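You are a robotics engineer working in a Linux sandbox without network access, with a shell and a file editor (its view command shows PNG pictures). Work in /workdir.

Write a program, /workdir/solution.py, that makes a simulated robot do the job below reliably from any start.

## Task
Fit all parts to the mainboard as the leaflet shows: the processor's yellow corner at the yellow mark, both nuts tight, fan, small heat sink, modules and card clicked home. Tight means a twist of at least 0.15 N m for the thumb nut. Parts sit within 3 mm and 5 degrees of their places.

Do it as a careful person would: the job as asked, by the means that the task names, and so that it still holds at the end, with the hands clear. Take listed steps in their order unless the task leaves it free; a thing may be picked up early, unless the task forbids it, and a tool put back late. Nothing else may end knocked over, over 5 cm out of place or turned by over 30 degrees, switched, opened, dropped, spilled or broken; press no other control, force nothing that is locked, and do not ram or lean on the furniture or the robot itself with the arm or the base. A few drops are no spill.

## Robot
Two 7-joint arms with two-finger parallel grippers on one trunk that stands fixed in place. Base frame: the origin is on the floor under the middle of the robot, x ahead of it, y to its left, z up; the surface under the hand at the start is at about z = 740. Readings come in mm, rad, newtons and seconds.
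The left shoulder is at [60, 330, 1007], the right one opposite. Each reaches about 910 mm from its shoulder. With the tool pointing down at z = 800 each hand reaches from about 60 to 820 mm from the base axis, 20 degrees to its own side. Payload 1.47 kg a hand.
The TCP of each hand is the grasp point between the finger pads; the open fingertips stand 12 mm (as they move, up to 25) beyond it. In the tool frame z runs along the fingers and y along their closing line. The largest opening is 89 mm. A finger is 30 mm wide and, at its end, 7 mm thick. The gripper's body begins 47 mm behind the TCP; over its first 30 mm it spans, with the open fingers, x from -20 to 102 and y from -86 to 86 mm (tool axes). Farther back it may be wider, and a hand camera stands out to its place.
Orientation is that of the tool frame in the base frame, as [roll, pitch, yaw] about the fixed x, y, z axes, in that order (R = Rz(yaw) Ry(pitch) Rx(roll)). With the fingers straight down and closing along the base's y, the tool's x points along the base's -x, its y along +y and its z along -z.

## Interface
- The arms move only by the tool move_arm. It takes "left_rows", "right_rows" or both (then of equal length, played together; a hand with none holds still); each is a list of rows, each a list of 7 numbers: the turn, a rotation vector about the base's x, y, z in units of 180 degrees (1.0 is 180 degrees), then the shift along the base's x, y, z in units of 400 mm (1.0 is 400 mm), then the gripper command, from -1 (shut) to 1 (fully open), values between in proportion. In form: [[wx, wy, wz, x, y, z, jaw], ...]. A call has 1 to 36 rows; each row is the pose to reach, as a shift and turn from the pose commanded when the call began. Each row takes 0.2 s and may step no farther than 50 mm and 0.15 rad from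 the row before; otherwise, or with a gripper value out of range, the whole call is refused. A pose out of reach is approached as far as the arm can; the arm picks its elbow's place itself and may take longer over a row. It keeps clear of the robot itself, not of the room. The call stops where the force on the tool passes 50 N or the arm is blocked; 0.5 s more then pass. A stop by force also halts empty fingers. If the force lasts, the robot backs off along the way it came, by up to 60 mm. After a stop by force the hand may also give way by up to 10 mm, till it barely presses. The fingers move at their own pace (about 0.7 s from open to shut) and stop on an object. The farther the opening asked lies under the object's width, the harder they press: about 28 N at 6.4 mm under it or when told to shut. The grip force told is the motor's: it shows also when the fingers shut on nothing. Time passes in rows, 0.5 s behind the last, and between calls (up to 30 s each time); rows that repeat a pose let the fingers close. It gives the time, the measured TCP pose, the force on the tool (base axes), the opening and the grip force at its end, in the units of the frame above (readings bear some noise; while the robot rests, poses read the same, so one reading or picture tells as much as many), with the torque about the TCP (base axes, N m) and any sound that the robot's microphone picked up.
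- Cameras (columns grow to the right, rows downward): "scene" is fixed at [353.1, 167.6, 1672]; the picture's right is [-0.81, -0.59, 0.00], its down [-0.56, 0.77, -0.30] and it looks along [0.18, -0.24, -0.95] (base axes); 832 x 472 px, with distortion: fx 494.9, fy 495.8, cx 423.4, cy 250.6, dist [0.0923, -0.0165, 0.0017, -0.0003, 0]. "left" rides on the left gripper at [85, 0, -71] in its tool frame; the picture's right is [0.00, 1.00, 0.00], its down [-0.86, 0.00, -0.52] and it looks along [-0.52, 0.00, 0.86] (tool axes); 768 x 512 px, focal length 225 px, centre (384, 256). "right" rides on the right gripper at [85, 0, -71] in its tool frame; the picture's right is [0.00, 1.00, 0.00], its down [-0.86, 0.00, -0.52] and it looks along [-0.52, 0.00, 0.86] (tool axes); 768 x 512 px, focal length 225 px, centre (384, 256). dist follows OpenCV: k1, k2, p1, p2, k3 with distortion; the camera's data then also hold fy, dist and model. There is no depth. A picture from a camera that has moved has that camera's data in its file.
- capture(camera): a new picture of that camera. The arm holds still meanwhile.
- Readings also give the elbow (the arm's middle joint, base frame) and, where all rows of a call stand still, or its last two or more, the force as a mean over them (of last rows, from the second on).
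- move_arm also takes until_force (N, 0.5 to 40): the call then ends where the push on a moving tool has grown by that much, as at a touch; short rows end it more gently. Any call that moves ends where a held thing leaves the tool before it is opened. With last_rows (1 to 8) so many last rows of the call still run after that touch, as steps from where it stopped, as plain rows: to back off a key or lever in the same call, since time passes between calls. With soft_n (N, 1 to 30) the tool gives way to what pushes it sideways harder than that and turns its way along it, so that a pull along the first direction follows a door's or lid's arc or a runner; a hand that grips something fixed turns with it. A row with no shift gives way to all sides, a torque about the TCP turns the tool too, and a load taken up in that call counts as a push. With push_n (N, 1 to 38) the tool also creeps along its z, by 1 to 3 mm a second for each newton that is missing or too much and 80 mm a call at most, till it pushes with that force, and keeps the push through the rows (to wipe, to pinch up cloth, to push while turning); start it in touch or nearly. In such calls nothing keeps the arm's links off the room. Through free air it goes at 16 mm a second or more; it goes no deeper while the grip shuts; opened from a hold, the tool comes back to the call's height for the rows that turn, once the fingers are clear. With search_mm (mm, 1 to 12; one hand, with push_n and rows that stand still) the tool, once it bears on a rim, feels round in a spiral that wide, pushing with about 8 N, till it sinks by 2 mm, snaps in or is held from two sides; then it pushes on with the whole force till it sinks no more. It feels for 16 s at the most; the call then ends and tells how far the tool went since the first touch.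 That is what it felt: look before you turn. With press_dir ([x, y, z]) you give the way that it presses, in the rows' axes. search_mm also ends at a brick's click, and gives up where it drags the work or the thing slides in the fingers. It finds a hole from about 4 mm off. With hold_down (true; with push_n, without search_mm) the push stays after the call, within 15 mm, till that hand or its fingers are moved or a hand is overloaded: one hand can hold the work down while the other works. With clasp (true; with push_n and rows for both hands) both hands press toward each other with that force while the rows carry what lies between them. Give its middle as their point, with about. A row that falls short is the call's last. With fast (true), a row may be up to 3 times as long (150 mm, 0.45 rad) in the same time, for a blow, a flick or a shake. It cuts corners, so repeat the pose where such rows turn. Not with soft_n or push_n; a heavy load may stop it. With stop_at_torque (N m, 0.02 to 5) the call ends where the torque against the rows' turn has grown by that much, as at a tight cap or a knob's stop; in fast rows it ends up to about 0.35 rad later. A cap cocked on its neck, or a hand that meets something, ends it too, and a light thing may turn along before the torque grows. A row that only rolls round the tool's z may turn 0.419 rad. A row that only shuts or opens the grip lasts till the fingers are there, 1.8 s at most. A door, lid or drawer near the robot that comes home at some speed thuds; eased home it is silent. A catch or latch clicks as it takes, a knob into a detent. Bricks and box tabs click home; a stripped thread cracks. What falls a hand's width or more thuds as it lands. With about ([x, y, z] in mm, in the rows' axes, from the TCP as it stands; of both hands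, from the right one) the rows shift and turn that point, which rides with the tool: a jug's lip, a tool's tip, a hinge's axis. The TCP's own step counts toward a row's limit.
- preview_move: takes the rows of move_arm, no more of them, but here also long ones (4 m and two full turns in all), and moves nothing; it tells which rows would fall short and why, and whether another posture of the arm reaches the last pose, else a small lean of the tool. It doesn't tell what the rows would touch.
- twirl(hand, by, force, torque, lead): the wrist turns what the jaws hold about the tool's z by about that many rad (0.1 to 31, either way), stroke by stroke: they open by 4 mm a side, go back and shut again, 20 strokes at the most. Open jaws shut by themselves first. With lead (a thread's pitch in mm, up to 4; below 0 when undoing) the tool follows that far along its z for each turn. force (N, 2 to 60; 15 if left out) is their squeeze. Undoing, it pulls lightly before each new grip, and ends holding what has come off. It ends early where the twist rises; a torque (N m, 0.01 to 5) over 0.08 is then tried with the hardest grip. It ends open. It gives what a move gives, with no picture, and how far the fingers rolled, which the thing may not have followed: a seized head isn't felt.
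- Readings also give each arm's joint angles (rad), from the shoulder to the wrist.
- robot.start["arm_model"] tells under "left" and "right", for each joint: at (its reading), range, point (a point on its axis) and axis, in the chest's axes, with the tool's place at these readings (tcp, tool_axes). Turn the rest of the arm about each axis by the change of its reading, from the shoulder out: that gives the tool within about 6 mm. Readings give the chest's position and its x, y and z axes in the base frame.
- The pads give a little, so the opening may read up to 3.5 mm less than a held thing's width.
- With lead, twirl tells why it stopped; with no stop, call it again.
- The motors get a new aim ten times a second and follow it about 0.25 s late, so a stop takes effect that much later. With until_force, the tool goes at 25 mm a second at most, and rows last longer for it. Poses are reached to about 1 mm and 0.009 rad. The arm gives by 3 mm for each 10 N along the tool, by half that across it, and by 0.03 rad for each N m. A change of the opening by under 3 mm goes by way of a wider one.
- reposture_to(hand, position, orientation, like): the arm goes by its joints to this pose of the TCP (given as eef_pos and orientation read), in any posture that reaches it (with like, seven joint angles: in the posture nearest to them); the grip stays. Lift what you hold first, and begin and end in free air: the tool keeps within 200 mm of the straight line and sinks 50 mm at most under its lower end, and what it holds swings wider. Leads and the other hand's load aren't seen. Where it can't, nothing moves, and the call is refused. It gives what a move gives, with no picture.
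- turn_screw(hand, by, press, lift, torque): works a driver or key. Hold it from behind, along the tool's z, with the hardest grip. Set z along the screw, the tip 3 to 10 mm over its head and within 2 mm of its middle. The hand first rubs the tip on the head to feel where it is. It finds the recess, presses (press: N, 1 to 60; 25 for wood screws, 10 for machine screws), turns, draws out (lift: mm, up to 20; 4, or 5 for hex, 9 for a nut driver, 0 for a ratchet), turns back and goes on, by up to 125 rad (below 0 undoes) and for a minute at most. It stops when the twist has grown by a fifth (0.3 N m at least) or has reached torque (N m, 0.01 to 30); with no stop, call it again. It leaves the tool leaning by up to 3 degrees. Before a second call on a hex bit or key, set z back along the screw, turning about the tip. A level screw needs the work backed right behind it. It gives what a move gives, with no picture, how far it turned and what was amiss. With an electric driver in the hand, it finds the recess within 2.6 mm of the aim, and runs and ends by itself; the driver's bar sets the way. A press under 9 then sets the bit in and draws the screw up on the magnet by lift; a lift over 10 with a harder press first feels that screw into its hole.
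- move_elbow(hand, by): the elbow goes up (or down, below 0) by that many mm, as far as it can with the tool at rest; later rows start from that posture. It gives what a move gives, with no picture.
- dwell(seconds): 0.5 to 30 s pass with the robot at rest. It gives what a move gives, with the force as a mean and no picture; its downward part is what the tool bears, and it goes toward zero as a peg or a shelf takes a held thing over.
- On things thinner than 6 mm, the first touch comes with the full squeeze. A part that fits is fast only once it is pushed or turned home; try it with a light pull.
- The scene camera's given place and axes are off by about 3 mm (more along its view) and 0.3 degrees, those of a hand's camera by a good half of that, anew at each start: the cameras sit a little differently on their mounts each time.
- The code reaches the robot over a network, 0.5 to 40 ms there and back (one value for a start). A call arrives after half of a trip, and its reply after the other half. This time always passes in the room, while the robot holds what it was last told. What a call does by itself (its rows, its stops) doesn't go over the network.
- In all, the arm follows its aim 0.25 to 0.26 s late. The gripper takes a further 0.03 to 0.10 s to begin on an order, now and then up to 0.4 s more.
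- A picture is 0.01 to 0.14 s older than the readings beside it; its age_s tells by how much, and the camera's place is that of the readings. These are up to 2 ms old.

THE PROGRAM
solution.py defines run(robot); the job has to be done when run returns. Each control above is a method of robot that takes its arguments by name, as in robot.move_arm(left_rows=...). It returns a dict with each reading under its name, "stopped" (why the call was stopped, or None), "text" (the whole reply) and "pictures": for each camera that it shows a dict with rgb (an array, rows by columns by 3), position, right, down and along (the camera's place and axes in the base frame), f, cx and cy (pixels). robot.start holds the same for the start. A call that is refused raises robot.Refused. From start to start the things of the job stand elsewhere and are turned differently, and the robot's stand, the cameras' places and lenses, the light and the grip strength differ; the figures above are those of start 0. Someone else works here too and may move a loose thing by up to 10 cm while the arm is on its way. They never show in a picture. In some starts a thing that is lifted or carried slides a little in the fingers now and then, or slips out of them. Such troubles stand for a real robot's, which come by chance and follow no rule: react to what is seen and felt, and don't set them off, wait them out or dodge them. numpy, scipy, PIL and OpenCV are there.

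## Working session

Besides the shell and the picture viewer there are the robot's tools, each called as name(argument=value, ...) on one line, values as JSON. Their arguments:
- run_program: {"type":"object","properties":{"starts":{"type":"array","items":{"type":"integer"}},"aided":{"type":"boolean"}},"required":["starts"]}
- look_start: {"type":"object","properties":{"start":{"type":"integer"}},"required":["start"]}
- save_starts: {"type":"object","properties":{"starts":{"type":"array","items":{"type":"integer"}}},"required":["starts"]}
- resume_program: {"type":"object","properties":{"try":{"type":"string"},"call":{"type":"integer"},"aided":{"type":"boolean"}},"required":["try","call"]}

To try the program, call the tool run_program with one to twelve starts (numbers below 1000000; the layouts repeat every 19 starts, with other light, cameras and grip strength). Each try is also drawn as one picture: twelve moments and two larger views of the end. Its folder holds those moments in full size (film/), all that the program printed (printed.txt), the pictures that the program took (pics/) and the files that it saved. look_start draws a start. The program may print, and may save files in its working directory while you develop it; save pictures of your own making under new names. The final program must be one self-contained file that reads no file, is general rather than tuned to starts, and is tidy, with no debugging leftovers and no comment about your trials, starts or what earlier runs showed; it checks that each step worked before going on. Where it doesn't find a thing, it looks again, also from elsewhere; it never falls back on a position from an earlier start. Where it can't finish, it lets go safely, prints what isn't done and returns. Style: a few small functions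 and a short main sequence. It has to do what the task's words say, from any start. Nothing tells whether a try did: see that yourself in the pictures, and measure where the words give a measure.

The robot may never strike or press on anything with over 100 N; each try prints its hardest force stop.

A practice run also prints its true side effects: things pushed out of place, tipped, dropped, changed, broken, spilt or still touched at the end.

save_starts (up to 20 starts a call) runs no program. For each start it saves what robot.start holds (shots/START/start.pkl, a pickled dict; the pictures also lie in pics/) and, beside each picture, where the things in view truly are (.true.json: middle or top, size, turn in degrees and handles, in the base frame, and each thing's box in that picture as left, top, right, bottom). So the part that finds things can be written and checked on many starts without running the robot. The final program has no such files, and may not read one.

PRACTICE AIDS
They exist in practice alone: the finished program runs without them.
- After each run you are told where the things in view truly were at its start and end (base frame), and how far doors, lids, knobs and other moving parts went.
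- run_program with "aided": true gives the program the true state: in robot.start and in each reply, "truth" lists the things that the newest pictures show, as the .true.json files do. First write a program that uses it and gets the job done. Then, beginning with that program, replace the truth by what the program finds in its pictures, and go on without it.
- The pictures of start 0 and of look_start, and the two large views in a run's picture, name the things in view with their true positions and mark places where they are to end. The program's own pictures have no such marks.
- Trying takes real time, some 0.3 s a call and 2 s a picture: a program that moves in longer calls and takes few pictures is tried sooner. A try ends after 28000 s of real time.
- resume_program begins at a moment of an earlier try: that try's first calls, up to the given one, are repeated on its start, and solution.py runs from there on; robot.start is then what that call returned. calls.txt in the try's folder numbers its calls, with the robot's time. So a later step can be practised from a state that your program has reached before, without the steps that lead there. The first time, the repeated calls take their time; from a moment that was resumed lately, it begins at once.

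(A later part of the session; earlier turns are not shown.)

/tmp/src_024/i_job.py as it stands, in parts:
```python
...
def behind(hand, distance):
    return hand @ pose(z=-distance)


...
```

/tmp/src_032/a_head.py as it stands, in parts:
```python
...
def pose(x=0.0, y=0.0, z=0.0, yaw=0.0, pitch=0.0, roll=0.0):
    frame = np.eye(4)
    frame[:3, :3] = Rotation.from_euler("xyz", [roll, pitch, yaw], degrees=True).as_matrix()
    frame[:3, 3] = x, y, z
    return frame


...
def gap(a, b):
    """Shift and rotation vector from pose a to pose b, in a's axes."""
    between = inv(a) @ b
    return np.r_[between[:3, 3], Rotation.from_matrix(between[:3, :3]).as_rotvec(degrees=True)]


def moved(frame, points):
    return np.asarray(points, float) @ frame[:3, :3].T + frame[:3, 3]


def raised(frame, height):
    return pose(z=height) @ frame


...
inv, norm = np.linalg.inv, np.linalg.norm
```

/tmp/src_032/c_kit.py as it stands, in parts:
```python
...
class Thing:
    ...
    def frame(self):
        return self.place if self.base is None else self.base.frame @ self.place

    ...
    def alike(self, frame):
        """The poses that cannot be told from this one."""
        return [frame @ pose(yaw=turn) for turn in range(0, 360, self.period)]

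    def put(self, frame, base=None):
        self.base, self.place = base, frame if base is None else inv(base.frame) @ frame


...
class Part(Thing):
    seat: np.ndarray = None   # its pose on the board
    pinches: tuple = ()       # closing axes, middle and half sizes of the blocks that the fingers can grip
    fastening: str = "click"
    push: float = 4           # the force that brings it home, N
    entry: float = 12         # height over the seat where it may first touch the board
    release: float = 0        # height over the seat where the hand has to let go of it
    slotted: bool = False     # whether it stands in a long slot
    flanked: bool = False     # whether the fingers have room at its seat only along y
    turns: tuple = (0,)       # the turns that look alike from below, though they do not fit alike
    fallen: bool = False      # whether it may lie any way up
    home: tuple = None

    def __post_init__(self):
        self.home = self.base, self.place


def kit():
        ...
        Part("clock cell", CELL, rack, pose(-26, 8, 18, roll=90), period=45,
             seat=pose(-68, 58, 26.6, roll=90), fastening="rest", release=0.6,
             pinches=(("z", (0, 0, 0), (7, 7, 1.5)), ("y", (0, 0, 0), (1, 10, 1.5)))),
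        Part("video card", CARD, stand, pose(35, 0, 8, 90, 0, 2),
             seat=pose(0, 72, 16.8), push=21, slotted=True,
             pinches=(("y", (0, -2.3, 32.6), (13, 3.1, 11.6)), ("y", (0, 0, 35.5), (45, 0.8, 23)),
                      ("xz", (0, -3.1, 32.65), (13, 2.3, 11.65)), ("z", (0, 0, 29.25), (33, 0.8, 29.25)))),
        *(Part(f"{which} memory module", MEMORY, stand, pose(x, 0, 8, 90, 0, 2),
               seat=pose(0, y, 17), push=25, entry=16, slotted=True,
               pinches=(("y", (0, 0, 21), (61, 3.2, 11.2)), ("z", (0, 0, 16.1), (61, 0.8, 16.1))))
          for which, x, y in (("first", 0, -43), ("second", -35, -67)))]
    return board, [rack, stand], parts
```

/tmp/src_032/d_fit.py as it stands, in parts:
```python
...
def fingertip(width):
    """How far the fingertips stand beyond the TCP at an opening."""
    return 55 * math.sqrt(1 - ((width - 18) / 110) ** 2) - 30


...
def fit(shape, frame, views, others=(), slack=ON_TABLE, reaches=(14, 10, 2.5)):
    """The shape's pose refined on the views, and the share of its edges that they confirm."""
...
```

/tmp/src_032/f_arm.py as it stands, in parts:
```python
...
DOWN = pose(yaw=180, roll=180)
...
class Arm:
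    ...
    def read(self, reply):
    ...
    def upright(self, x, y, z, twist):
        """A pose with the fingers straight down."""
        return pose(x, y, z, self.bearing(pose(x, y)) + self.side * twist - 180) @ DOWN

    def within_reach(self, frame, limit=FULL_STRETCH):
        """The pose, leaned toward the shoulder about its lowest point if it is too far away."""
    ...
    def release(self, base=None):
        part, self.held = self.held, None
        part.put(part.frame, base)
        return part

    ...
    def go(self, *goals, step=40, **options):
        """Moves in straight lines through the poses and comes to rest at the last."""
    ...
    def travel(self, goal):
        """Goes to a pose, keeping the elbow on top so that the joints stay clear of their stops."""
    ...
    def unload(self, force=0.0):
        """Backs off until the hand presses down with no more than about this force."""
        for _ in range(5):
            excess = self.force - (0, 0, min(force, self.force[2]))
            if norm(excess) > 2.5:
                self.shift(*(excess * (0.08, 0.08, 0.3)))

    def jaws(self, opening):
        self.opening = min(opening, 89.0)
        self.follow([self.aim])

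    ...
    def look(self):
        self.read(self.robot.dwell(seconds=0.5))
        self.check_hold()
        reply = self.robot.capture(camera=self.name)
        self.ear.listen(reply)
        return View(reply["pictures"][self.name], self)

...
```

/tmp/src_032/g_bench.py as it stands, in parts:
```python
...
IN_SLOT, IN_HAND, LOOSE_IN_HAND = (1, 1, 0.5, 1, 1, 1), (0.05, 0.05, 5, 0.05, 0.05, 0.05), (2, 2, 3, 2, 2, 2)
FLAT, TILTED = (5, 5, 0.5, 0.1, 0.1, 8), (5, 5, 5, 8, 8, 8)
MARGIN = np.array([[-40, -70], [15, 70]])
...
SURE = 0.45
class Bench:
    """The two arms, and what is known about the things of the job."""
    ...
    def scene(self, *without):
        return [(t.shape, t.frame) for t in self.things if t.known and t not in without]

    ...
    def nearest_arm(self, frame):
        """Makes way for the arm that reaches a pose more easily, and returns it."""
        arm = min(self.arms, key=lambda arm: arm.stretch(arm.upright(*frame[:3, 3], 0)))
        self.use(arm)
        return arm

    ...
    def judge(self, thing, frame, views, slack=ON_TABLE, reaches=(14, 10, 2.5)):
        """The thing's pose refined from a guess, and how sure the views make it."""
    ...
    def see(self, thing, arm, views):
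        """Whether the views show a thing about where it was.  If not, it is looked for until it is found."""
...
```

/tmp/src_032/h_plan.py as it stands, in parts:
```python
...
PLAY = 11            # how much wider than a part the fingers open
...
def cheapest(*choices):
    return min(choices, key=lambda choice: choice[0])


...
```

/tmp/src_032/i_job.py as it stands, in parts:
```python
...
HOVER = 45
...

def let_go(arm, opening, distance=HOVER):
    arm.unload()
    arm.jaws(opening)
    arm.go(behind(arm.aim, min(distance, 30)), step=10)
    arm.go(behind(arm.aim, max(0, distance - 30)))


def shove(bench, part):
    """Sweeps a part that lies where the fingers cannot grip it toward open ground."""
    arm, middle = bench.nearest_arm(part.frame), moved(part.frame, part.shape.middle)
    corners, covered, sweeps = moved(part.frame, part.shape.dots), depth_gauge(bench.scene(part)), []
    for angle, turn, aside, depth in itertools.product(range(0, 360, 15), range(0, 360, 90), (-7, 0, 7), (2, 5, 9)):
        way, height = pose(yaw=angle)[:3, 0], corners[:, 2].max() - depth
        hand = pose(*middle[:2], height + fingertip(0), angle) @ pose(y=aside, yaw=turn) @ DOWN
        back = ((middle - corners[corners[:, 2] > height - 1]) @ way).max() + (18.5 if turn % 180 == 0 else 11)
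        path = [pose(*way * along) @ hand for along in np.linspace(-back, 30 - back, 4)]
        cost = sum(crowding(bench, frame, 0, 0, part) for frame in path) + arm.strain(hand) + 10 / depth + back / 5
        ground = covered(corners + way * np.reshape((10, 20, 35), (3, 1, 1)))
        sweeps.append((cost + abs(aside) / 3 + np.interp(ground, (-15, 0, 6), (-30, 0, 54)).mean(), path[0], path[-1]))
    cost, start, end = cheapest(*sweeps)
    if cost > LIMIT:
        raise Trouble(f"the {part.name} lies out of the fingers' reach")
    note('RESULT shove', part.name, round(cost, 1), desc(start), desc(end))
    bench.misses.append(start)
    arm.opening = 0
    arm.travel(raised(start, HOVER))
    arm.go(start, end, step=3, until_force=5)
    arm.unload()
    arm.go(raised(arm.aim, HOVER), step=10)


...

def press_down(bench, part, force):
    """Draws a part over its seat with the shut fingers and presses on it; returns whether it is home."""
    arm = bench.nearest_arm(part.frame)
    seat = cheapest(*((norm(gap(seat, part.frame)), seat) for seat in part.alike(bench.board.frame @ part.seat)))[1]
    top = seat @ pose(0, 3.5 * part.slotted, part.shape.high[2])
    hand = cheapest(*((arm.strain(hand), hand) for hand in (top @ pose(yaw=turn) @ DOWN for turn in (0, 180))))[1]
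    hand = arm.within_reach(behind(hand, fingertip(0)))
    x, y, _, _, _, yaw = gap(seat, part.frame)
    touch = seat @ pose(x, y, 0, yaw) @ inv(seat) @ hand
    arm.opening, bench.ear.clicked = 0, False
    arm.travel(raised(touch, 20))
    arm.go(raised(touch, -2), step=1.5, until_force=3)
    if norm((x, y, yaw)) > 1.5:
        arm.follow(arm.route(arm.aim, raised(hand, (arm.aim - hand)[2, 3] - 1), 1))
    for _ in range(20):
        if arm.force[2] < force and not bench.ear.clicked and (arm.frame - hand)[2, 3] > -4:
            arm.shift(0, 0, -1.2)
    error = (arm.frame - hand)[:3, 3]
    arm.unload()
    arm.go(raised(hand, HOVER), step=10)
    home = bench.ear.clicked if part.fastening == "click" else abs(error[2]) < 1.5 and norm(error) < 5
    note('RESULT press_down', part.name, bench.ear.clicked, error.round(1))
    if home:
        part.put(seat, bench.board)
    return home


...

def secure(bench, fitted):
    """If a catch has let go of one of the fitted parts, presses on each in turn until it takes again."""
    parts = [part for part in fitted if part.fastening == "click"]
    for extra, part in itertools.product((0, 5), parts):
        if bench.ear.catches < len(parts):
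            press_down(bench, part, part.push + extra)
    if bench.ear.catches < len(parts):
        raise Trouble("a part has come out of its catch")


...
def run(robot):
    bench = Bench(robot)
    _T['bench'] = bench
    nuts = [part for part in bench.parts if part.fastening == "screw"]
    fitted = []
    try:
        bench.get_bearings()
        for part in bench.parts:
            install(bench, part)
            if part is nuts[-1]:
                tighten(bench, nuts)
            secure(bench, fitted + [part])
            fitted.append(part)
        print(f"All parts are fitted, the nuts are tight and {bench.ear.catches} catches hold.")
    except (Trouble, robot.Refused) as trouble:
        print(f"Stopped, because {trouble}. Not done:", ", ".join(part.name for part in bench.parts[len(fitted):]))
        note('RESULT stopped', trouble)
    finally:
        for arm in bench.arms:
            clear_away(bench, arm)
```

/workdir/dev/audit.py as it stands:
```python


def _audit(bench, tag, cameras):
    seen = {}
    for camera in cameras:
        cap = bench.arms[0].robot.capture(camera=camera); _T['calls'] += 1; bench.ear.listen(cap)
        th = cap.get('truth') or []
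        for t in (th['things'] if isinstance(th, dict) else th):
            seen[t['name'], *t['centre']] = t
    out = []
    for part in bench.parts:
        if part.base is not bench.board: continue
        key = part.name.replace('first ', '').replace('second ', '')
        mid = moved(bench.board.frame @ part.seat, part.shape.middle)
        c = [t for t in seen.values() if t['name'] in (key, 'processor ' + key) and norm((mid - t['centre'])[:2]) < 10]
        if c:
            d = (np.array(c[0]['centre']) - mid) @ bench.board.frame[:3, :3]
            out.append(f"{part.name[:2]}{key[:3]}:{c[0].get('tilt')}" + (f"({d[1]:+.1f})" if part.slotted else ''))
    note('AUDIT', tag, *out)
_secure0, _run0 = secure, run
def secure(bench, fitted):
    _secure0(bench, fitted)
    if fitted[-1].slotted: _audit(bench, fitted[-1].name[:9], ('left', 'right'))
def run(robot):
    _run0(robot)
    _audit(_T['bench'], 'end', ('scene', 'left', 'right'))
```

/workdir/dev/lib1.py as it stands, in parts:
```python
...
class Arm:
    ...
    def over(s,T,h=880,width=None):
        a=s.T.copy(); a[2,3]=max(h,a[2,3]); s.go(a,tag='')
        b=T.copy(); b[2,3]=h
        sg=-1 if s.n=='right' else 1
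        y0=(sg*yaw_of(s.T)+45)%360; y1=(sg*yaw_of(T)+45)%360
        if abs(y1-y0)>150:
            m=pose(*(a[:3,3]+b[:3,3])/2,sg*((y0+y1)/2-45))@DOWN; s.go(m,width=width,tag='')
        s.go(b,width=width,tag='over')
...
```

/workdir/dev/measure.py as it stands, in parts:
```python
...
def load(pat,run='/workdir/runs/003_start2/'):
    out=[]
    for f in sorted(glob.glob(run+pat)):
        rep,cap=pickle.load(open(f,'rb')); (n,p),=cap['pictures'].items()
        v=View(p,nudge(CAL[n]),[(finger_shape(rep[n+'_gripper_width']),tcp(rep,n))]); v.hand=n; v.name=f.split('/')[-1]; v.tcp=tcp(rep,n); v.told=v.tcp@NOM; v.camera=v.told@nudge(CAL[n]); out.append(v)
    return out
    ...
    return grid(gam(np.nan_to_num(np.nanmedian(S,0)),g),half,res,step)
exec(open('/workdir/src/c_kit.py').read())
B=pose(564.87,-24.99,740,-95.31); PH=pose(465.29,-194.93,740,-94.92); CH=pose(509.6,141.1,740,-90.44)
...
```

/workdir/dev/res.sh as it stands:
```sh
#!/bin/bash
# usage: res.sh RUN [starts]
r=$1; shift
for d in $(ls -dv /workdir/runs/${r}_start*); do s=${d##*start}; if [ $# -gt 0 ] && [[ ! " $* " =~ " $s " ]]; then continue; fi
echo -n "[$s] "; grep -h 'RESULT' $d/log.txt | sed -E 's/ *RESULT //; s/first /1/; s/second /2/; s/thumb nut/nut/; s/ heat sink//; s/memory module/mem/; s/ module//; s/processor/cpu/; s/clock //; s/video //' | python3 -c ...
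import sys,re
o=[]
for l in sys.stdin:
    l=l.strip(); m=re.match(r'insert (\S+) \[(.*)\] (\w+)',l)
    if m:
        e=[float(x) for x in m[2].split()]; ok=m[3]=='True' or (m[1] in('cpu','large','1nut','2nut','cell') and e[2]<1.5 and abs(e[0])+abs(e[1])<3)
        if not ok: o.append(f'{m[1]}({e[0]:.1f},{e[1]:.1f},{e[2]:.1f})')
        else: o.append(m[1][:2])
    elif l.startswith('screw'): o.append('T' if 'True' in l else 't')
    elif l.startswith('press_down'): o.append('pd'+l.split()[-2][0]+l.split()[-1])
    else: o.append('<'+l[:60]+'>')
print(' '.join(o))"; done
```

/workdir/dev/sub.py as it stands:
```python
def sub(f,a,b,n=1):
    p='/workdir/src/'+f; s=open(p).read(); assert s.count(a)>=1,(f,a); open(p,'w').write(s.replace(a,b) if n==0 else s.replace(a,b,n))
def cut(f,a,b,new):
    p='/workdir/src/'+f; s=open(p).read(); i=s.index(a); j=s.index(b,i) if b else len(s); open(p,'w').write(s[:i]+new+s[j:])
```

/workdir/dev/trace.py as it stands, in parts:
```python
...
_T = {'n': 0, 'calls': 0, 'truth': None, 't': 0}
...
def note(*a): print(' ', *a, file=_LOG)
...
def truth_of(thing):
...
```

```bash
cd /workdir; for d in runs/033*; do echo "== ${d##*start}"; grep AUDIT $d/log.txt | sed -E 's/ *AUDIT //; s/(fi|se)thu:0//g; s/ +/ /g'; done; dev/res.sh 033 | sed -E 's/<found ([a-z0-9]+)[^>]*>/<f>/g' | cut -c1-600
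```

```text
== 227
video car prpro:0 lalar:0 fafan:0 smsma:0 flfla:0 clclo:0 vivid:1(-0.4)
first mem prpro:0 lalar:0 fafan:0 smsma:0 flfla:0 clclo:0 vivid:1(-0.3) fimem:0(+0.4)
second me prpro:0 lalar:0 fafan:0 smsma:0 flfla:0 clclo:0 vivid:1(-0.6) fimem:0(+0.1) semem:2(+0.1)
end lalar:0 fafan:0 smsma:0 flfla:0 clclo:0 vivid:1(-0.6) fimem:0(+0.1) semem:2(+0.1)
== 230
video car prpro:0 lalar:1 fafan:1 smsma:0 flfla:0 clclo:0 vivid:1(+0.0)
first mem prpro:0 lalar:1 fafan:1 smsma:0 flfla:0 clclo:0 vivid:1(-0.2) fimem:3(-1.0)
second me prpro:0 lalar:1 fafan:1 smsma:0 flfla:0 clclo:0 vivid:1(-0.3) fimem:4(+1.0) semem:1(-0.1)
end lalar:1 fafan:1 smsma:0 flfla:0 clclo:0 vivid:1(-0.3) fimem:4(+1.0) semem:1(-0.1)
== 233
video car prpro:0 lalar:0 fafan:0 smsma:0 flfla:1 clclo:0 vivid:1(-0.1)
first mem prpro:0 lalar:0 fafan:0 smsma:0 flfla:1 clclo:0 vivid:1(+0.0) fimem:1(+0.6)
second me prpro:0 lalar:0 fafan:0 smsma:0 flfla:1 clclo:0 vivid:1(-0.5) fimem:0(+0.1) semem:1(-0.2)
end lalar:0 fafan:0 smsma:0 flfla:1 clclo:0 vivid:1(-0.5) fimem:0(+0.1) semem:1(-0.2)
== 238
video car prpro:0 lalar:0 fafan:0 smsma:0 flfla:1 clclo:0 vivid:2(-0.0)
first mem prpro:0 lalar:0 fafan:0 smsma:0 flfla:1 clclo:0 vivid:2(-0.4) fimem:1(+0.1)
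second me prpro:0 lalar:0 fafan:0 smsma:0 flfla:1 clclo:0 vivid:2(-0.4) fimem:1(+0.1) semem:2(-1.0)
end lalar:0 fafan:0 smsma:0 flfla:1 clclo:0 vivid:2(-0.4) fimem:1(+0.1) semem:2(-1.0)
== 239
video car prpro:0 lalar:1 sethu:1 fafan:1 smsma:0 flfla:1 clclo:0 vivid:1(-0.4)
first mem prpro:0 lalar:1 sethu:1 fafan:1 smsma:0 flfla:0 clclo:0 vivid:1(-0.5) fimem:1(+0.5)
second me prpro:0 lalar:1 sethu:1 fafan:1 smsma:0 flfla:0 clclo:0 vivid:1(-0.8) fimem:1(+0.2) semem:1(+0.1)
end lalar:1 sethu:1 fafan:1 smsma:0 flfla:0 clclo:0 vivid:1(-0.8) fimem:1(+0.2) semem:1(+0.1)
== 240
video car prpro:0 lalar:0 fafan:0 smsma:0 flfla:1 clclo:1 vivid:1(-0.1)
first mem prpro:0 lalar:0 fafan:0 smsma:0 flfla:1 clclo:0 vivid:0(-0.4) fimem:3(-0.6)
second me prpro:0 lalar:0 fafan:0 smsma:0 flfla:1 clclo:0 vivid:0(-0.3) fimem:5(+0.4) semem:5(-0.6)
end lalar:0 fafan:0 smsma:0 flfla:1 clclo:0 vivid:0(-0.3) fimem:5(+0.4) semem:5(-0.6)
== 241
video car prpro:0 lalar:1 fafan:1 smsma:0 flfla:1 clclo:5 vivid:0(-0.1)
first mem prpro:0 lalar:1 fafan:1 smsma:0 flfla:1 clclo:5 vivid:0(-0.4) fimem:1(-0.8)
second me prpro:0 lalar:1 fafan:1 smsma:0 flfla:1 clclo:5 vivid:0(-0.2) fimem:0(+0.3) semem:0(+0.3)
end lalar:1 fafan:1 smsma:0 flfla:1 clclo:5 vivid:0(-0.2) fimem:0(+0.3) semem:0(+0.3)
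== 242
video car prpro:0 lalar:0 fafan:0 smsma:0 flfla:1 clclo:0 vivid:2(-0.3)
first mem prpro:0 lalar:0 fafan:0 smsma:0 flfla:1 clclo:0 vivid:2(-0.7) fimem:0(+0.0)
second me prpro:0 lalar:0 fafan:0 smsma:0 flfla:1 clclo:0 vivid:2(-0.8) fimem:0(-0.1) semem:0(-0.1)
end lalar:0 fafan:0 smsma:0 flfla:1 clclo:0 vivid:2(-0.8) fimem:0(-0.1) semem:0(-0.1)
[227] cp pd-] la 1n 2n t T T T fa sm fl ce ca 1m <lost the 2mem slipped out of the fingers> <f> <heard thud 5> <lost the 2mem slipped out of the fingers> <f> <shove 2mem -16.8 [520.6 130.2 787.9] yaw 180.0 tilt [  -0. -> <lost the 2mem had to be pushed free> <f> 2mem(0.2,-0.0,3.8) 2m
[230] cp pd--0.1] la 1n 2n t T T T fa sm fl ce ca 1mem(0.5,-0.5,2.7) 1m 2m
[233] <lost the cpu slipped out of the fingers> <f> <lost the cpu slipped out of the fingers> <f> <shove cpu 3.3 [538.7 -34.6 782.4] yaw -90.0 tilt [   0. -180> <lost the cpu had to be pushed free> <f> <lost the fingers missed the cpu> <f> cp pd-] la <f> 1n 2nut(-0.7,2.8,7.2) 2n t T T T fa <heard pop 0> pd00.7] <lost the fingers missed the small> <f> sm fl ce ca 1m 2m
[238] cpu(-1.0,-2.1,-1.1) pd--0.1] la 1n 2n t T T T fa sm fl ce ca 1m 2m
[239] cp pd--0.1] la <lost the 1nut slipped out of the fingers> <f> 2n t T T T fa <lost the small slipped out of the fingers> <f> sm fl ce ca 1m <lost the 2mem slipped out of the fingers> <f> <shove 2mem 23.6 [658.3 161.6 765.6] yaw 90.0 tilt [  0. 180.> <lost the 2mem had to be pushed free> <f> 2m
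[240] <lost the cpu slipped out of the fingers> <f> pd-] la <f> 1nut(3.9,0.5,7.3) 1n 2n t T T T <lost the fan slipped out of the fingers> <f> fan(0.4,-0.1,5.3) fa small(1.1,-0.9,3.7) sm fl ce ca 1mem(0.9,-0.8,-4.4) 1m 2m
[241] cp pd-] la 1n 2n t T T T fa sm fl ce ca 1mem(0.8,0.1,1.2) 1mem(0.6,0.0,0.9) 1m 2m
[242] <lost the cpu slipped out of the fingers> <f> cp pd-] la 1n 2nut(-3.3,-0.0,7.6) 2n t T T T fa sm fl ce ca 1m 2m
```

```bash
cd /workdir; awk '/===== first mem/,0' runs/033_start240/log.txt | grep -vE 'rel |judge|^ *$|look|^      truth|joints|heard' | sed -E 's/ q7.* st [0-9]+//; s/\{.*\}//' | grep -vE ' (take|cross|pick|line_up) ' | cut -c1-150 | awk '/ press /{n++; last=$0; next} n{print "   ..." n " presses"; print last; n=0} {print}' | grep -v AUDIT; grep -h ' let_go n[3-9]' runs/03[23]*/log.txt | sed -E 's/.* e \[ *([-0-9.]+) +([-0-9.]+) .*/\1 \2/' | awk '{e=sqrt($1*$1+$2*$2); h[int(e*2)/2]++} END{for(k in h) print k,h[k]}' | sort -n | tr '\n' ';'
```

```text
  ===== first memory module
  plan first memory module 6.7 [l 3.2 w6 tip [ 0.   0.  14.2] tilt 2 st 428 tw 20] [l 3.5 w6 tip [ 0.   0.  14.2] tilt 0 st 503 tw -53]
     held truth-est [-0.1  0.2  2.8] yaw -90.0 tilt 1
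     held truth-est [-0.3 -0.3  2.9] yaw -90.0 tilt 1
  #604 911s l insert n3  at [522.5 -17.9 818. ] e [-0.2 -0.3 -0.2] [-0.1 -0.  -0.1] f [ 0.7 -0.6 -0.9] w 6.7  
  #605 914s l insert n14  at [524.2 -17.7 807.6] e [ 1.5 -0.1  8.4] [-0.1 -0.  -0.1] f [ 0.7  0.2 -0.2] w 6.7  stopped in row 9 (left hand): the force
   ...25 presses
  #631 933s l press n1  at [522.7 -17.7 795.7] e [ 1.1 -1.1  0.8] [0.1 0.2 0.1] f [-0.7 -0.2 22.8] w 6.7  
  RESULT insert first memory module [ 0.9 -0.8 -4.4] False
  #632 933s l unload n1  at [522.5 -17.7 795.6] e [ 0.5 -0.7 -4.9] [ 0.1  0.1 -0. ] f [ 4.5 -4.2 12.3] w 6.7  
  #633 934s l unload n1  at [522.4 -17.6 795.6] e [-0.5  0.4 -2.2] [-0.  0.  0.] f [ 7.  -4.9  8.5] w 6.7  
  #634 935s l unload n1  at [522.4 -17.6 795.6] e [-0.8  0.7 -2.4] [-0.  0.  0.] f [ 8.  -6.   6.9] w 6.7  
  #635 936s l unload n1  at [522.5 -17.6 795.6] e [-1.   0.9 -2. ] [-0.2 -0.  -0. ] f [ 5.6 -4.3  7.8] w 6.7  
  #636 936s l unload n1  at [522.5 -17.6 795.6] e [-1.1  0.9 -2. ] [-0.2 -0.   0. ] f [ 4.2 -4.3  7.4] w 6.7  
  #637 938s l coax n6  at [522.5 -17.7 795.6] e [-0.6  0.4 -1.2] [-0.1 -0.1 -0.1] f [ 4.7 -2.5  7.8] w 6.7  
   ...10 presses
  #647 945s l press n1  at [521.6 -17.4 790.3] e [-0.1 -0.6 -1.5] [ 0.   0.1 -0. ] f [ 2.9 -1.6 17.9] w 6.7 snap 
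  RESULT insert first memory module [-0.2 -0.5 -9.8] True
  #648 946s l unload n1  at [521.6 -17.4 790.3] e [-0.3 -0.2 -6.3] [0.  0.1 0.1] f [ 4.9 -6.2 11.2] w 6.7  
  #649 947s l unload n1  at [521.6 -17.4 790.3] e [-0.4  0.5 -3.4] [-0.2 -0.  -0.2] f [ 6.4 -5.3  5.5] w 6.7  
  #650 947s l unload n1  at [521.6 -17.3 790.3] e [-0.5  0.5 -1.6] [ 0. -0.  0.] f [ 9.5 -7.3 -0.2] w 6.7  
  #651 948s l unload n1  at [521.6 -17.3 790.3] e [-1.1  0.9 -1. ] [ 0. -0.  0.] f [ 9.5 -5.3  0.6] w 6.7  
  #652 949s l unload n1  at [521.7 -17.3 790.3] e [-1.3  1.  -0.8] [-0.2  0.  -0. ] f [ 6.5 -5.1  1. ] w 6.7  
  #653 950s l let_go n1  at [521.6 -17.4 790.2] e [-0.9  0.5 -0.6] [-0. -0.  0.] f [ 0.2  0.1 -0.2] w 12.7  
  #655 953s l let_go n5  at [517.6 -12.8 816.7] e [-4.1  4.5 -3.8] [-0.7 -0.9  0. ] f [0.  0.3 0.1] w 12.7  
  #656 954s l let_go n2  at [517.2 -11.5 831.5] e [-0.3  1.3 -0.2] [-0. -0. -0.] f [ 0.4  0.4 -0.6] w 12.7  
  ===== first memory module
  ===== second memory module
  plan second memory module 7.3 [l 3.9 w6 tip [ 0.   0.  14.2] tilt 2 st 417 tw 16] [l 3.4 w6 tip [ 0.   0.  14.2] tilt 0 st 485 tw -51]
     held truth-est [ 0.3 -1.   6.4] yaw -90.0 tilt 1
     held truth-est [-0.4 -0.7  5.6] yaw -90.0 tilt 0
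  #675 977s l insert n3  at [500.3 -18.1 821. ] e [ 1.6 -0.6  0. ] [ 0.  -0.  -0.2] f [0.  0.1 0.1] w 6.4  
  #676 979s l insert n14  at [499.5 -16.9 809.7] e [0.8 0.6 7.7] [ 0.  -0.  -0.2] f [-0.4  0.5 -0.4] w 6.4  stopped in row 9 (left hand): the force on
   ...20 presses
  #696 994s l press n1  at [498.2 -16.7 796.3] e [ 0.3 -0.4 -1. ] [ 0.1 -0.2 -0.1] f [ 0.6  5.7 14. ] w 6.4 snap 
  RESULT insert second memory module [ 0.1  0.7 -6.7] True
  #697 994s l unload n1  at [498.1 -16.6 796.3] e [ 0.  -0.6 -4.8] [ 0.1 -0.1 -0. ] f [4.2 1.9 6.7] w 6.4  
  #698 995s l unload n1  at [498.1 -16.6 796.3] e [-0.3 -0.2 -2. ] [-0.1  0.   0.1] f [ 5.3 -1.2  3.2] w 6.4  
  #699 996s l unload n1  at [498.1 -16.6 796.3] e [-0.6  0.  -2.2] [-0.1  0.   0. ] f [ 4.4 -0.6  0.9] w 6.4  
  #700 997s l unload n1  at [498.1 -16.6 796.3] e [-0.7  0.1 -1.6] [-0.1  0.   0. ] f [ 3.6 -0.8  0.6] w 6.4  
  #701 997s l unload n1  at [498.1 -16.6 796.3] e [-0.7  0.1 -1.1] [-0.  0.  0.] f [ 5.3 -0.8 -1.4] w 6.4  
  #702 999s l let_go n1  at [498.2 -16.7 796.3] e [-0.3 -0.  -0.7] [-0.  0.  0.] f [ 0.   0.  -0.1] w 12.7  
  #704 1001s l let_go n5  at [494.  -17.1 823.8] e [-4.1 -0.4 -2.9] [-0.5  0.1  0.5] f [ 0.1 -0.2  0.3] w 12.7  
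  #705 1002s l let_go n2  at [494.1 -18.  838.1] e [ 0.1 -0.9 -0.7] [-0.  0. -0.] f [ 0.2  0.9 -0.3] w 12.7  
  ===== second memory module
0 67;0.5 105;1 59;1.5 32;2 14;2.5 11;3 6;3.5 7;4 2;4.5 4;5.5 1;6 1;
```

```bash
cd /workdir; python3 - <<'E'
exec(open('dev/sub.py').read())
cut('i_job.py','def let_go(','def shove(','''def let_go(arm, opening, distance=HOVER):
    """Opens the fingers and draws them back; at first step by step, because the hand swerves as it sets off."""
    arm.unload()
    start = arm.frame
    arm.jaws(opening)
    for back in (1, 2, 3, 4.5, 6, 9, 13, 19, distance):
        arm.go(behind(start, back), step=15)


''')
cut('i_job.py','def press_down(','    x, y, _, _, _, yaw','''def over(arm, place):
    """The easier pose of the hand that has its fingertips at a place, closing along its y axis."""
    hands = [behind(place @ pose(yaw=turn) @ DOWN, fingertip(0)) for turn in (0, 180)]
    return arm.within_reach(min(hands, key=arm.strain))


def press_down(bench, part, force):
    """Draws a part over its seat with the shut fingers and presses on it; returns whether it is home."""
    arm = bench.nearest_arm(part.frame)
    seat = cheapest(*((norm(gap(seat, part.frame)), seat) for seat in part.alike(bench.board.frame @ part.seat)))[1]
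    hand = over(arm, seat @ pose(0, 3.5 * part.slotted, part.shape.high[2]))
''')
sub('i_job.py','''def secure(bench, fitted):''','''def straighten(bench, part):
    """Looks along a part in its slot and pinches it upright if it leans; returns whether it was upright already."""
    arm, width = bench.nearest_arm(part.frame), np.ptp(part.shape.corners[:, 1])
    top = part.seat @ pose(z=part.shape.high[2] - 5)
    arm.opening = width + PLAY - 1
    arm.travel(raised(over(arm, bench.board.frame @ top), 25))
    view = arm.look()
    if not bench.see(bench.board, arm, [view]):
        return False
    seat, hand = bench.board.frame @ part.seat, over(arm, bench.board.frame @ top)
    lean = gap(seat, bench.judge(part, seat, [view], LEANING, (8, 4, 2.5))[0])[3]
    note('RESULT lean', part.name, round(lean, 1), truth_of(part)[-7:])
    if abs(lean) < 2.5:
        return True
    arm.go(hand, step=4, until_force=5)
    for opening in (arm.opening, arm.opening, width - 1, width - 1, width - 1):
        arm.opening = opening
        arm.go(hand)
    let_go(arm, width + PLAY - 1, 25)
    return False


def true_up(bench, parts):
    """Straightens parts that stand side by side, until all of them are seen to be upright."""
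    for _ in range(5):
        if all([straighten(bench, part) for part in parts]):
            return
    print("This may still lean:", ", ".join(part.name for part in parts))


def secure(bench, fitted):''')
sub('i_job.py','''            secure(bench, fitted + [part])
''','''            true_up(bench, [other for other in fitted + [part] if other.sways])
            secure(bench, fitted + [part])
''')
sub('g_bench.py','FLAT, TILTED = (5, 5, 0.5, 0.1, 0.1, 8), (5, 5, 5, 8, 8, 8)','FLAT, TILTED, LEANING = (5, 5, 0.5, 0.1, 0.1, 8), (5, 5, 5, 8, 8, 8), (1, 0.05, 0.5, 5, 0.05, 0.05)')
sub('c_kit.py','''    flanked: bool''','''    sways: bool = False       # whether it can lean in its slot even after it has clicked
    flanked: bool''')
sub('c_kit.py','push=25, entry=16, slotted=True,','push=25, entry=16, slotted=True, sways=True,')
E
grep -n 'slack = np.sqrt' src/g_bench.py
```

```text
47:        slack = np.sqrt(np.kron(np.eye(2), np.square(frame[:3, :3].T)) @ np.square(slack))
```

```bash
cd /workdir; python3 - <<'E'
exec(open('dev/sub.py').read())
sub('i_job.py','''    lean = gap(seat, bench.judge(part, seat, [view], LEANING, (8, 4, 2.5))[0])[3]
    note('RESULT lean', part.name, round(lean, 1), truth_of(part)[-7:])
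    if abs(lean) < 2.5:
''','''    frame, sure = fit(part.shape, seat, [view], bench.scene(part), (1, 0.05, 0.5, 5, 0.05, 0.05), (8, 4, 2.5))
    note('RESULT lean', part.name, f'{gap(seat, frame)[3]:.1f} {sure:.2f}', truth_of(part)[-7:])
    if sure > SURE and abs(gap(seat, frame)[3]) < 2.5:
''')
sub('g_bench.py','FLAT, TILTED, LEANING = (5, 5, 0.5, 0.1, 0.1, 8), (5, 5, 5, 8, 8, 8), (1, 0.05, 0.5, 5, 0.05, 0.05)','FLAT, TILTED = (5, 5, 0.5, 0.1, 0.1, 8), (5, 5, 5, 8, 8, 8)')
E
cat > dev/mkresume.py <<'E'
"""mkresume.py RUN_DIR CALL: prints code for resumed(robot), which gives the Bench as it was at the last look before a call."""
import sys,glob,pickle,numpy as np
ps=[pickle.load(open(f,'rb')) for f in sorted(glob.glob(f'/workdir/runs/{sys.argv[1]}/v*.pkl'))]
ps=[p for p in ps if p['call']<=int(sys.argv[2])]
arms={p['name']:(p['mount'].tolist(),np.array(p['gain']).tolist()) for p in ps}
things=[(n,f.tolist(),b) for n,f,b in ps[-1]['things']]
print(f'''

def resumed(robot):
    robot.start.setdefault('arm_model', {{n: {{'point': [[60, y, 0]]}} for n, y in (('left', 330), ('right', -330))}})
    bench = Bench(robot); _T['bench'] = bench; _T['calls'] = {sys.argv[2]}
    T = {{t.name: t for t in bench.things + bench.arms}}
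    for n, (m, g) in {arms}.items(): T[n].mount, T[n].gain = np.array(m), np.array(g, np.float32)
    for n, f, b in {things}:
        if b in ('left', 'right'):
            T[n].base, T[n].place = T[b], inv(np.array({ps[-1]['frame'].tolist()})) @ np.array(f)
            T[b].held, T[b].span, T[b].opening = T[n], T[b].width, 0
        else: T[n].put(np.array(f), T.get(b))
    c = np.vstack([moved(f, s.corners) for s, f in bench.scene()]); bench.area = np.array([c.min(0), c.max(0) + (80, 0, 0)])[:, :2]
    return bench
''')
E
(cat dev/audit.py; python3 dev/mkresume.py 033_start240 696; cat <<'E'
def run(robot):
    bench = resumed(robot); arm = bench.arms[1]; part = arm.held; mems = bench.parts[-2:]
    arm.release().put(bench.board.frame @ part.seat, bench.board)
    _audit(bench, 'snapped', ('left',)); arm.unload(); _audit(bench, 'unloaded', ('left',))
    arm.jaws(13.4); _audit(bench, 'opened', ('left',))
    let_go(arm, 13.4); _audit(bench, 'away', ('left',))
    true_up(bench, mems); _audit(bench, 'trued', ('left',))
    for m, y in ((1, -3), (1, 3), (0, -3), (0, 3)):
        hand = over(arm, bench.board.frame @ mems[m].seat @ pose(z=28)); arm.opening = 12
        arm.travel(raised(hand, 20)); arm.go(hand, step=4); arm.go(hand)
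        side = pose(*bench.board.frame[:3, 1] * y * 1.9) @ hand
        arm.go(side, step=2); arm.go(side); arm.go(raised(side, 20), step=4); _audit(bench, f'knocked {m} {y}', ('left',))
        true_up(bench, mems); _audit(bench, 'trued', ('left',))
E
) > /tmp/x.py; dev/build.sh /tmp/x.py
```

```text
1853 solution.py
```

resume_program(try="033_start240", call=696, aided=true)

```text
start 240: the program ran to its end; ended at 1169 s after 156 calls; force stops 0; side effects: none; picture: runs/034_start240/film.png
truly, at the start (base frame, mm): mainboard middle [566.0, -16.0, 762.0], turned -90.0 degrees; processor middle [457.0, -175.0, 761.0], turned -78.0 degrees; large heat sink middle [676.0, -199.0, 755.0], turned -92.0 degrees; clock cell middle [508.0, -162.0, 758.0], turned -78.0 degrees; thumb nut middle [460.0, -230.0, 764.0], turned -78.0 degrees; thumb nut middle [505.0, -220.0, 764.0], turned -78.0 degrees; processor fan middle [732.0, 124.0, 747.0], turned 153.0 degrees; small heat sink middle [736.0, 17.0, 749.0], turned -45.0 degrees; flash module middle [558.0, -179.0, 767.0], turned -78.0 degrees; video card middle [521.0, 105.0, 777.0], turned -3.0 degrees; memory module middle [525.0, 178.0, 764.0], turned -3.0 degrees; memory module middle [523.0, 143.0, 764.0], turned -3.0 degrees; blue plug middle [591.0, -334.0, 746.0], turned -90.0 degrees; parts holder middle [505.0, -190.0, 751.0], turned -78.0 degrees; blue plug middle [591.0, -412.0, 746.0], turned -90.0 degrees; card holder middle [523.0, 144.0, 749.0], turned -93.0 degrees
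truly, at the end (base frame, mm): mainboard middle [565.0, -17.0, 762.0], turned -89.0 degrees; large heat sink middle [583.0, -17.0, 782.0], turned -89.0 degrees; clock cell middle [623.0, 52.0, 766.0], turned -89.0 degrees; thumb nut middle [583.0, 33.0, 789.0], turned -147.0 degrees; thumb nut middle [584.0, -67.0, 790.0], turned 163.0 degrees; processor fan middle [583.0, -17.0, 800.0], turned -179.0 degrees; small heat sink middle [550.0, 49.0, 766.0], turned 0.0 degrees; flash module middle [624.0, -85.0, 776.0], turned -90.0 degrees; video card middle [635.0, -16.0, 787.0], turned -89.0 degrees; memory module middle [498.0, -18.0, 773.0], turned -89.0 degrees; memory module middle [522.0, -17.0, 773.0], turned -90.0 degrees; card holder middle [523.0, 146.0, 749.0], turned -95.0 degrees; parts holder middle [504.0, -189.0, 751.0], turned -78.0 degrees; large red button middle [508.0, 410.0, 755.0], turned -90.0 degrees; large blue button middle [508.0, 470.0, 755.0], turned -90.0 degrees; large green button middle [568.0, 410.0, 755.0], turned -90.0 degrees
```

```bash
cd /workdir; d=$(ls -d runs/034*); grep -E 'AUDIT|RESULT|heard' $d/log.txt | sed -E 's/(prpro|lalar).*vivid:[^ ]*//'; grep ' let_go ' $d/log.txt | head -11 | sed -E 's/ q7.*//' | cut -c1-130
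```

```text
  heard snap 1
  heard snap 2
  AUDIT snapped  fimem:3(-0.3) semem:1(-0.3)
  AUDIT unloaded  fimem:3(-0.3) semem:1(-0.3)
  AUDIT opened  fimem:3(-0.3) semem:2(-0.3)
  AUDIT away  fimem:3(-0.3) semem:2(-0.3)
  RESULT lean first memory module 2.6 0.66  tilt 3
  RESULT lean second memory module 1.8 0.93  tilt 2
  RESULT lean first memory module -0.2 0.79  tilt 1
  RESULT lean second memory module 1.2 0.83  tilt 2
  AUDIT trued  fimem:1(-0.6) semem:2(-0.6)
  RESULT untangle [ 0.21  0.17  0.31  2.1   0.02  0.83 -0.66]
  AUDIT knocked 1 -3  fimem:1(-0.6) semem:2(-0.6)
  RESULT untangle [ 0.06 -0.42  0.03  2.48 -0.    1.14  0.  ]
  RESULT lean first memory module -0.2 0.80  tilt 1
  RESULT lean second memory module 0.9 0.88  tilt 2
  AUDIT trued  fimem:1(-0.5) semem:2(-0.5)
  RESULT untangle [ 0.3   0.15  0.22  2.13  0.06  0.82 -0.66]
  AUDIT knocked 1 3  fimem:1(-0.5) semem:2(-0.5)
  RESULT untangle [ 0.09 -0.41  0.01  2.46 -0.01  1.15  0.01]
  RESULT lean first memory module -0.4 0.92  tilt 1
  RESULT lean second memory module 1.5 0.89  tilt 2
  AUDIT trued  fimem:1(-0.5) semem:2(-0.5)
  RESULT untangle [ 0.28  0.21  0.23  2.04  0.01  0.88 -0.64]
  AUDIT knocked 0 -3  fimem:1(-0.5) semem:2(-0.5)
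  RESULT untangle [ 0.07 -0.42  0.02  2.47 -0.02  1.13  0.01]
  RESULT lean first memory module -0.5 0.96  tilt 1
  RESULT lean second memory module 1.3 0.87  tilt 2
  AUDIT trued  fimem:1(-0.4) semem:2(-0.4)
  RESULT untangle [ 0.31  0.21  0.21  2.04  0.02  0.87 -0.65]
  AUDIT knocked 0 3  fimem:1(-0.4) semem:2(-0.4)
  RESULT untangle [ 0.09 -0.42  0.    2.47 -0.02  1.11  0.03]
  RESULT lean first memory module -0.5 0.75  tilt 1
  RESULT lean second memory module 1.2 0.85  tilt 2
  AUDIT trued  fimem:1(-0.5) semem:2(-0.5)
  #707 1000s l let_go n1  at [495.1 -16.8 795. ] e [0. 0. 0.] [0. 0. 0.] f [-0.2 -0.3  0.2] w 12.9
  #708 1001s l let_go n2  at [495.1 -16.8 795. ] e [ 0. -0. -1.] [ 0.  0. -0.] f [ 0.3 -0.4 -0.3] w 12.9
  #709 1002s l let_go n2  at [494.7 -18.1 797.3] e [-0.4 -1.3  0.3] [0.1 0.  0. ] f [ 0.7  0.4 -0.4] w 13.2
  #710 1003s l let_go n2  at [494.7 -17.2 797.2] e [-0.4 -0.4 -0.8] [-0.  0.  0.] f [ 0.5 -0.2 -0.1] w 13.2
  #711 1004s l let_go n2  at [495.  -17.  798.1] e [-0.1 -0.2 -1.4] [-0.  0.  0.] f [ 0.9  0.2 -0.3] w 13.2
  #712 1005s l let_go n2  at [495.8 -17.4 801. ] e [ 0.7 -0.6  0. ] [0. 0. 0.] f [-0.1  0.1  0.4] w 12.5
  #713 1006s l let_go n2  at [495.8 -17.1 803.9] e [ 0.7 -0.3 -0.1] [-0. -0. -0.] f [ 0.2 -0.7  0.4] w 12.5
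  #714 1007s l let_go n2  at [495.3 -16.2 807.7] e [ 0.2  0.6 -0.3] [ 0.  0. -0.] f [ 0.4 -0.1  0.4] w 12.5
  #715 1008s l let_go n2  at [494.8 -17.5 813.6] e [-0.3 -0.7 -0.4] [-0. -0. -0.] f [ 0.5 -0.3  0.5] w 12.5
  #716 1009s l let_go n3  at [495.5 -17.6 840.2] e [ 0.4 -0.8  0.2] [ 0.  0. -0.] f [ 0.4 -0.6  0.6] w 12.5
  #732 1029s r let_go n1  at [523.5 -17.9 808.9] e [ 1.1 -0.6 -0.2] [-0.3  0.1  0.1] f [-0.7  0.2  0.2] w 16.2
```

```bash
cd /workdir; head -14 runs/034_start240/log.txt | sed -E 's/ q7.*//' | grep -v AUDIT | cut -c1-130; python3 - <<'E'
exec(open('dev/sub.py').read())
sub('i_job.py','''    arm, width = bench.nearest_arm(part.frame), np.ptp(part.shape.corners[:, 1])
    top = part.seat @ pose(z=part.shape.high[2] - 5)
''','''    arm = min(bench.arms, key=lambda arm: norm((arm.frame - part.frame)[:3, 3]))
    top, width = part.seat @ pose(z=part.shape.high[2] - 5), np.ptp(part.shape.corners[:, 1])
''')
E
sed -i 's/^        hand = over(arm, bench.board.frame @ mems/        bench.use(arm); hand = over(arm, bench.board.frame @ mems/' /tmp/x.py; dev/build.sh /tmp/x.py
```

```text
  heard snap 1
  heard snap 2
  #698 994s l unload n1  at [497.9 -16.7 796.1] e [-0.1 -0.4 -4.3] [0.1 0.  0. ] f [4.2 0.8 6.3] w 6.5
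        joints [ 0.37  0.53  0.34  1.87 -0.26  0.77 -0.72] text 
  #699 995s l unload n1  at [497.9 -16.6 796.1] e [-0.3  0.  -1.9] [-0.1  0.   0.1] f [4.3 0.  2.5] w 6.5
  #700 996s l unload n1  at [497.9 -16.6 796.1] e [-0.5  0.  -1.9] [-0.1  0.   0.1] f [ 3.7 -2.1  0.2] w 6.5
  #701 997s l unload n1  at [497.9 -16.6 796.1] e [-0.6  0.2 -1.2] [-0.2 -0.  -0. ] f [ 3.8 -0.9  1.4] w 6.5
  #702 997s l unload n1  at [497.9 -16.6 796.1] e [-0.7  0.2 -1.1] [-0.1 -0.  -0. ] f [3.6 1.5 0.3] w 6.5
  #705 1000s l run n1  at [495.1 -16.8 795. ] e [-3.2 -0.1 -1.8] [-0.5  0.1  0.5] f [ 0.   0.1 -0.1] w 12.9
  #707 1000s l let_go n1  at [495.1 -16.8 795. ] e [0. 0. 0.] [0. 0. 0.] f [-0.2 -0.3  0.2] w 12.9
  #708 1001s l let_go n2  at [495.1 -16.8 795. ] e [ 0. -0. -1.] [ 0.  0. -0.] f [ 0.3 -0.4 -0.3] w 12.9
1853 solution.py
```

resume_program(try="033_start240", call=696, aided=true)

```text
start 240: the program ran to its end; ended at 1171 s after 187 calls; force stops 0; side effects: none; picture: runs/035_start240/film.png
truly, at the start (base frame, mm): mainboard middle [566.0, -16.0, 762.0], turned -90.0 degrees; processor middle [457.0, -175.0, 761.0], turned -78.0 degrees; large heat sink middle [676.0, -199.0, 755.0], turned -92.0 degrees; clock cell middle [508.0, -162.0, 758.0], turned -78.0 degrees; thumb nut middle [460.0, -230.0, 764.0], turned -78.0 degrees; thumb nut middle [505.0, -220.0, 764.0], turned -78.0 degrees; processor fan middle [732.0, 124.0, 747.0], turned 153.0 degrees; small heat sink middle [736.0, 17.0, 749.0], turned -45.0 degrees; flash module middle [558.0, -179.0, 767.0], turned -78.0 degrees; video card middle [521.0, 105.0, 777.0], turned -3.0 degrees; memory module middle [525.0, 178.0, 764.0], turned -3.0 degrees; memory module middle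 [523.0, 143.0, 764.0], turned -3.0 degrees; blue plug middle [591.0, -334.0, 746.0], turned -90.0 degrees; parts holder middle [505.0, -190.0, 751.0], turned -78.0 degrees; blue plug middle [591.0, -412.0, 746.0], turned -90.0 degrees; card holder middle [523.0, 144.0, 749.0], turned -93.0 degrees
truly, at the end (base frame, mm): mainboard middle [565.0, -17.0, 762.0], turned -89.0 degrees; large heat sink middle [583.0, -17.0, 782.0], turned -89.0 degrees; clock cell middle [623.0, 52.0, 766.0], turned -89.0 degrees; thumb nut middle [583.0, 33.0, 789.0], turned -147.0 degrees; thumb nut middle [584.0, -67.0, 790.0], turned 163.0 degrees; processor fan middle [583.0, -17.0, 800.0], turned -179.0 degrees; small heat sink middle [550.0, 49.0, 766.0], turned 0.0 degrees; flash module middle [624.0, -85.0, 776.0], turned -90.0 degrees; video card middle [635.0, -16.0, 787.0], turned -89.0 degrees; memory module middle [499.0, -18.0, 773.0], turned -89.0 degrees; memory module middle [522.0, -17.0, 773.0], turned -90.0 degrees; card holder middle [523.0, 146.0, 749.0], turned -95.0 degrees; parts holder middle [504.0, -189.0, 751.0], turned -78.0 degrees; blue lead middle [468.0, -373.0, 742.0]; blue plug middle [591.0, -334.0, 746.0], turned -90.0 degrees; red lead middle [467.0, -487.0, 742.0]
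```

```bash
cd /workdir; d=$(ls -d runs/035*); grep -E 'AUDIT|RESULT|heard' $d/log.txt | sed -E 's/(prpro|lalar).*vivid:[^ ]*//; s/ memory module//'; grep -E ' (straighten|let_go) ' $d/log.txt | sed -n 11,30p | sed -E 's/ q7.*//' | cut -c1-130
```

```text
  heard snap 1
  heard snap 2
  AUDIT snapped  fimem:3(-0.3) semem:1(-0.3)
  AUDIT unloaded  fimem:3(-0.3) semem:1(-0.3)
  AUDIT opened  fimem:2(-0.3) semem:1(-0.3)
  AUDIT away  fimem:2(-0.3) semem:2(-0.3)
  RESULT lean first 2.0 0.77  tilt 2
  RESULT lean second 1.2 0.84  tilt 2
  AUDIT trued  fimem:2(-0.5) semem:2(-0.5)
  AUDIT knocked 1 -3  fimem:2(-0.5) semem:7(-1.5)
  RESULT lean first 2.0 0.71  tilt 2
  RESULT lean second 5.5 0.55  tilt 7
  RESULT lean first 1.9 0.72  tilt 2
  RESULT lean second 0.2 0.81  tilt 0
  AUDIT trued  fimem:2(-0.6) semem:0(-0.6)
  AUDIT knocked 1 3  fimem:2(-0.6) semem:7(+1.4)
  RESULT lean first 2.0 0.71  tilt 2
  RESULT lean second -6.6 0.83  tilt 7
  RESULT lean first 2.0 0.82  tilt 2
  RESULT lean second -0.1 0.85  tilt 0
  AUDIT trued  fimem:2(-0.4) semem:0(+0.6)
  AUDIT knocked 0 -3  fimem:7(-1.4) semem:0(+0.6)
  RESULT lean first 7.2 0.58  tilt 7
  RESULT lean second -0.6 0.84  tilt 0
  RESULT lean first 0.3 0.83  tilt 0
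  RESULT lean second -0.1 0.77  tilt 0
  AUDIT trued  fimem:0(-0.6) semem:0(+0.4)
  AUDIT knocked 0 3  fimem:6(+1.4) semem:0(+0.4)
  RESULT lean first -5.1 0.76  tilt 6
  RESULT lean second -0.0 0.73  tilt 0
  RESULT lean first -0.2 0.92  tilt 1
  RESULT lean second -0.1 0.87  tilt 0
  AUDIT trued  fimem:1(-0.5) semem:0(+0.5)
  #741 1034s l straighten n8 {'until_force': 5} at [497.8 -17.1 808. ] e [-0.8  0.8 -0.5] [-0.1  0.1 -0.2] f [-0.7  0.7  0.3] w 16
  #742 1034s l straighten n2  at [498.2 -18.  807. ] e [-0.4 -0.1 -1.5] [-0.1  0.1 -0.3] f [0.5 0.6 0.3] w 16.2
  #743 1035s l straighten n2  at [498.4 -17.7 808.6] e [-0.2  0.2  0.1] [0.2 0.  0.1] f [-0.9 -0.4  0.2] w 16.2
  #744 1036s l straighten n2  at [498.3 -17.8 808.4] e [-0.3  0.1 -0.1] [-0. -0. -0.] f [-2.3  0.7  3.1] w 6.5
  #745 1037s l straighten n2  at [498.3 -17.8 808.4] e [-0.3  0.1 -0.1] [ 0.1 -0.  -0. ] f [ 0.   0.6 -0.6] w 6.5
  #746 1038s l straighten n2  at [498.3 -17.8 808.4] e [-0.3  0.1 -0.1] [ 0.1 -0.  -0. ] f [-0.4  0.3  0. ] w 6.5
  #747 1039s l let_go n1  at [498.3 -17.8 808.5] e [-0.2  0.   0.1] [ 0.1 -0.  -0. ] f [-0.  -0.1 -0.1] w 15.8
  #748 1040s l let_go n2  at [498.3 -17.8 808.4] e [ 0.  0. -1.] [-0.  0. -0.] f [-0.4  0.6 -0.6] w 15.8
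  #749 1041s l let_go n2  at [498.4 -18.  810.7] e [ 0.1 -0.2  0.3] [0. 0. 0.] f [-0.8  0.5 -0.4] w 15.8
  #750 1042s l let_go n2  at [498.3 -17.9 811.6] e [ 0.  -0.1  0.2] [ 0. -0. -0.] f [ 0.2  1.2 -0.5] w 15.8
  #751 1043s l let_go n2  at [498.4 -17.9 812.4] e [ 0.1 -0.1 -0.5] [-0.  0.  0.] f [-0.1 -0.3  0.3] w 15.8
  #752 1044s l let_go n2  at [498.5 -17.7 814.6] e [0.2 0.1 0.2] [ 0. -0. -0.] f [-0.6 -0.3 -0.3] w 15.8
  #753 1045s l let_go n2  at [498.3 -17.8 818.1] e [0.  0.  0.7] [0. 0. 0.] f [ 0.3  0.4 -0.3] w 15.8
  #754 1046s l let_go n2  at [498.4 -17.2 821.1] e [ 0.1  0.6 -0.3] [0. 0. 0.] f [-0.4  0.3  0.4] w 15.8
  #755 1046s l let_go n2  at [497.1 -16.8 827.7] e [-1.2  1.   0.3] [-0.  0.  0.] f [ 0.2 -0.2 -1.3] w 15.8
  #756 1047s l let_go n2  at [497.7 -17.7 833.3] e [-0.6  0.1 -0.1] [-0.  0.  0.] f [0.1 0.1 0.7] w 15.8
  #780 1072s l straighten n8 {'until_force': 5} at [497.7 -17.8 808.6] e [-1.  -0.   0.1] [ 0.2 -0.   0. ] f [-0.5  0.3  0. ] w 16
  #781 1073s l straighten n2  at [498.8 -17.4 808.3] e [ 0.1  0.4 -0.2] [ 0.2 -0.  -0. ] f [-0.3 -0.6 -0.8] w 16.0
  #782 1074s l straighten n2  at [498.8 -17.5 808.4] e [ 0.1  0.3 -0.1] [ 0.2 -0.  -0. ] f [ 0.1  0.3 -0.3] w 16.0
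  #783 1075s l straighten n2  at [498.8 -17.8 808.4] e [ 0.1 -0.  -0.1] [-0.3  0.  -0.2] f [0.  2.  0.7] w 6.3
```

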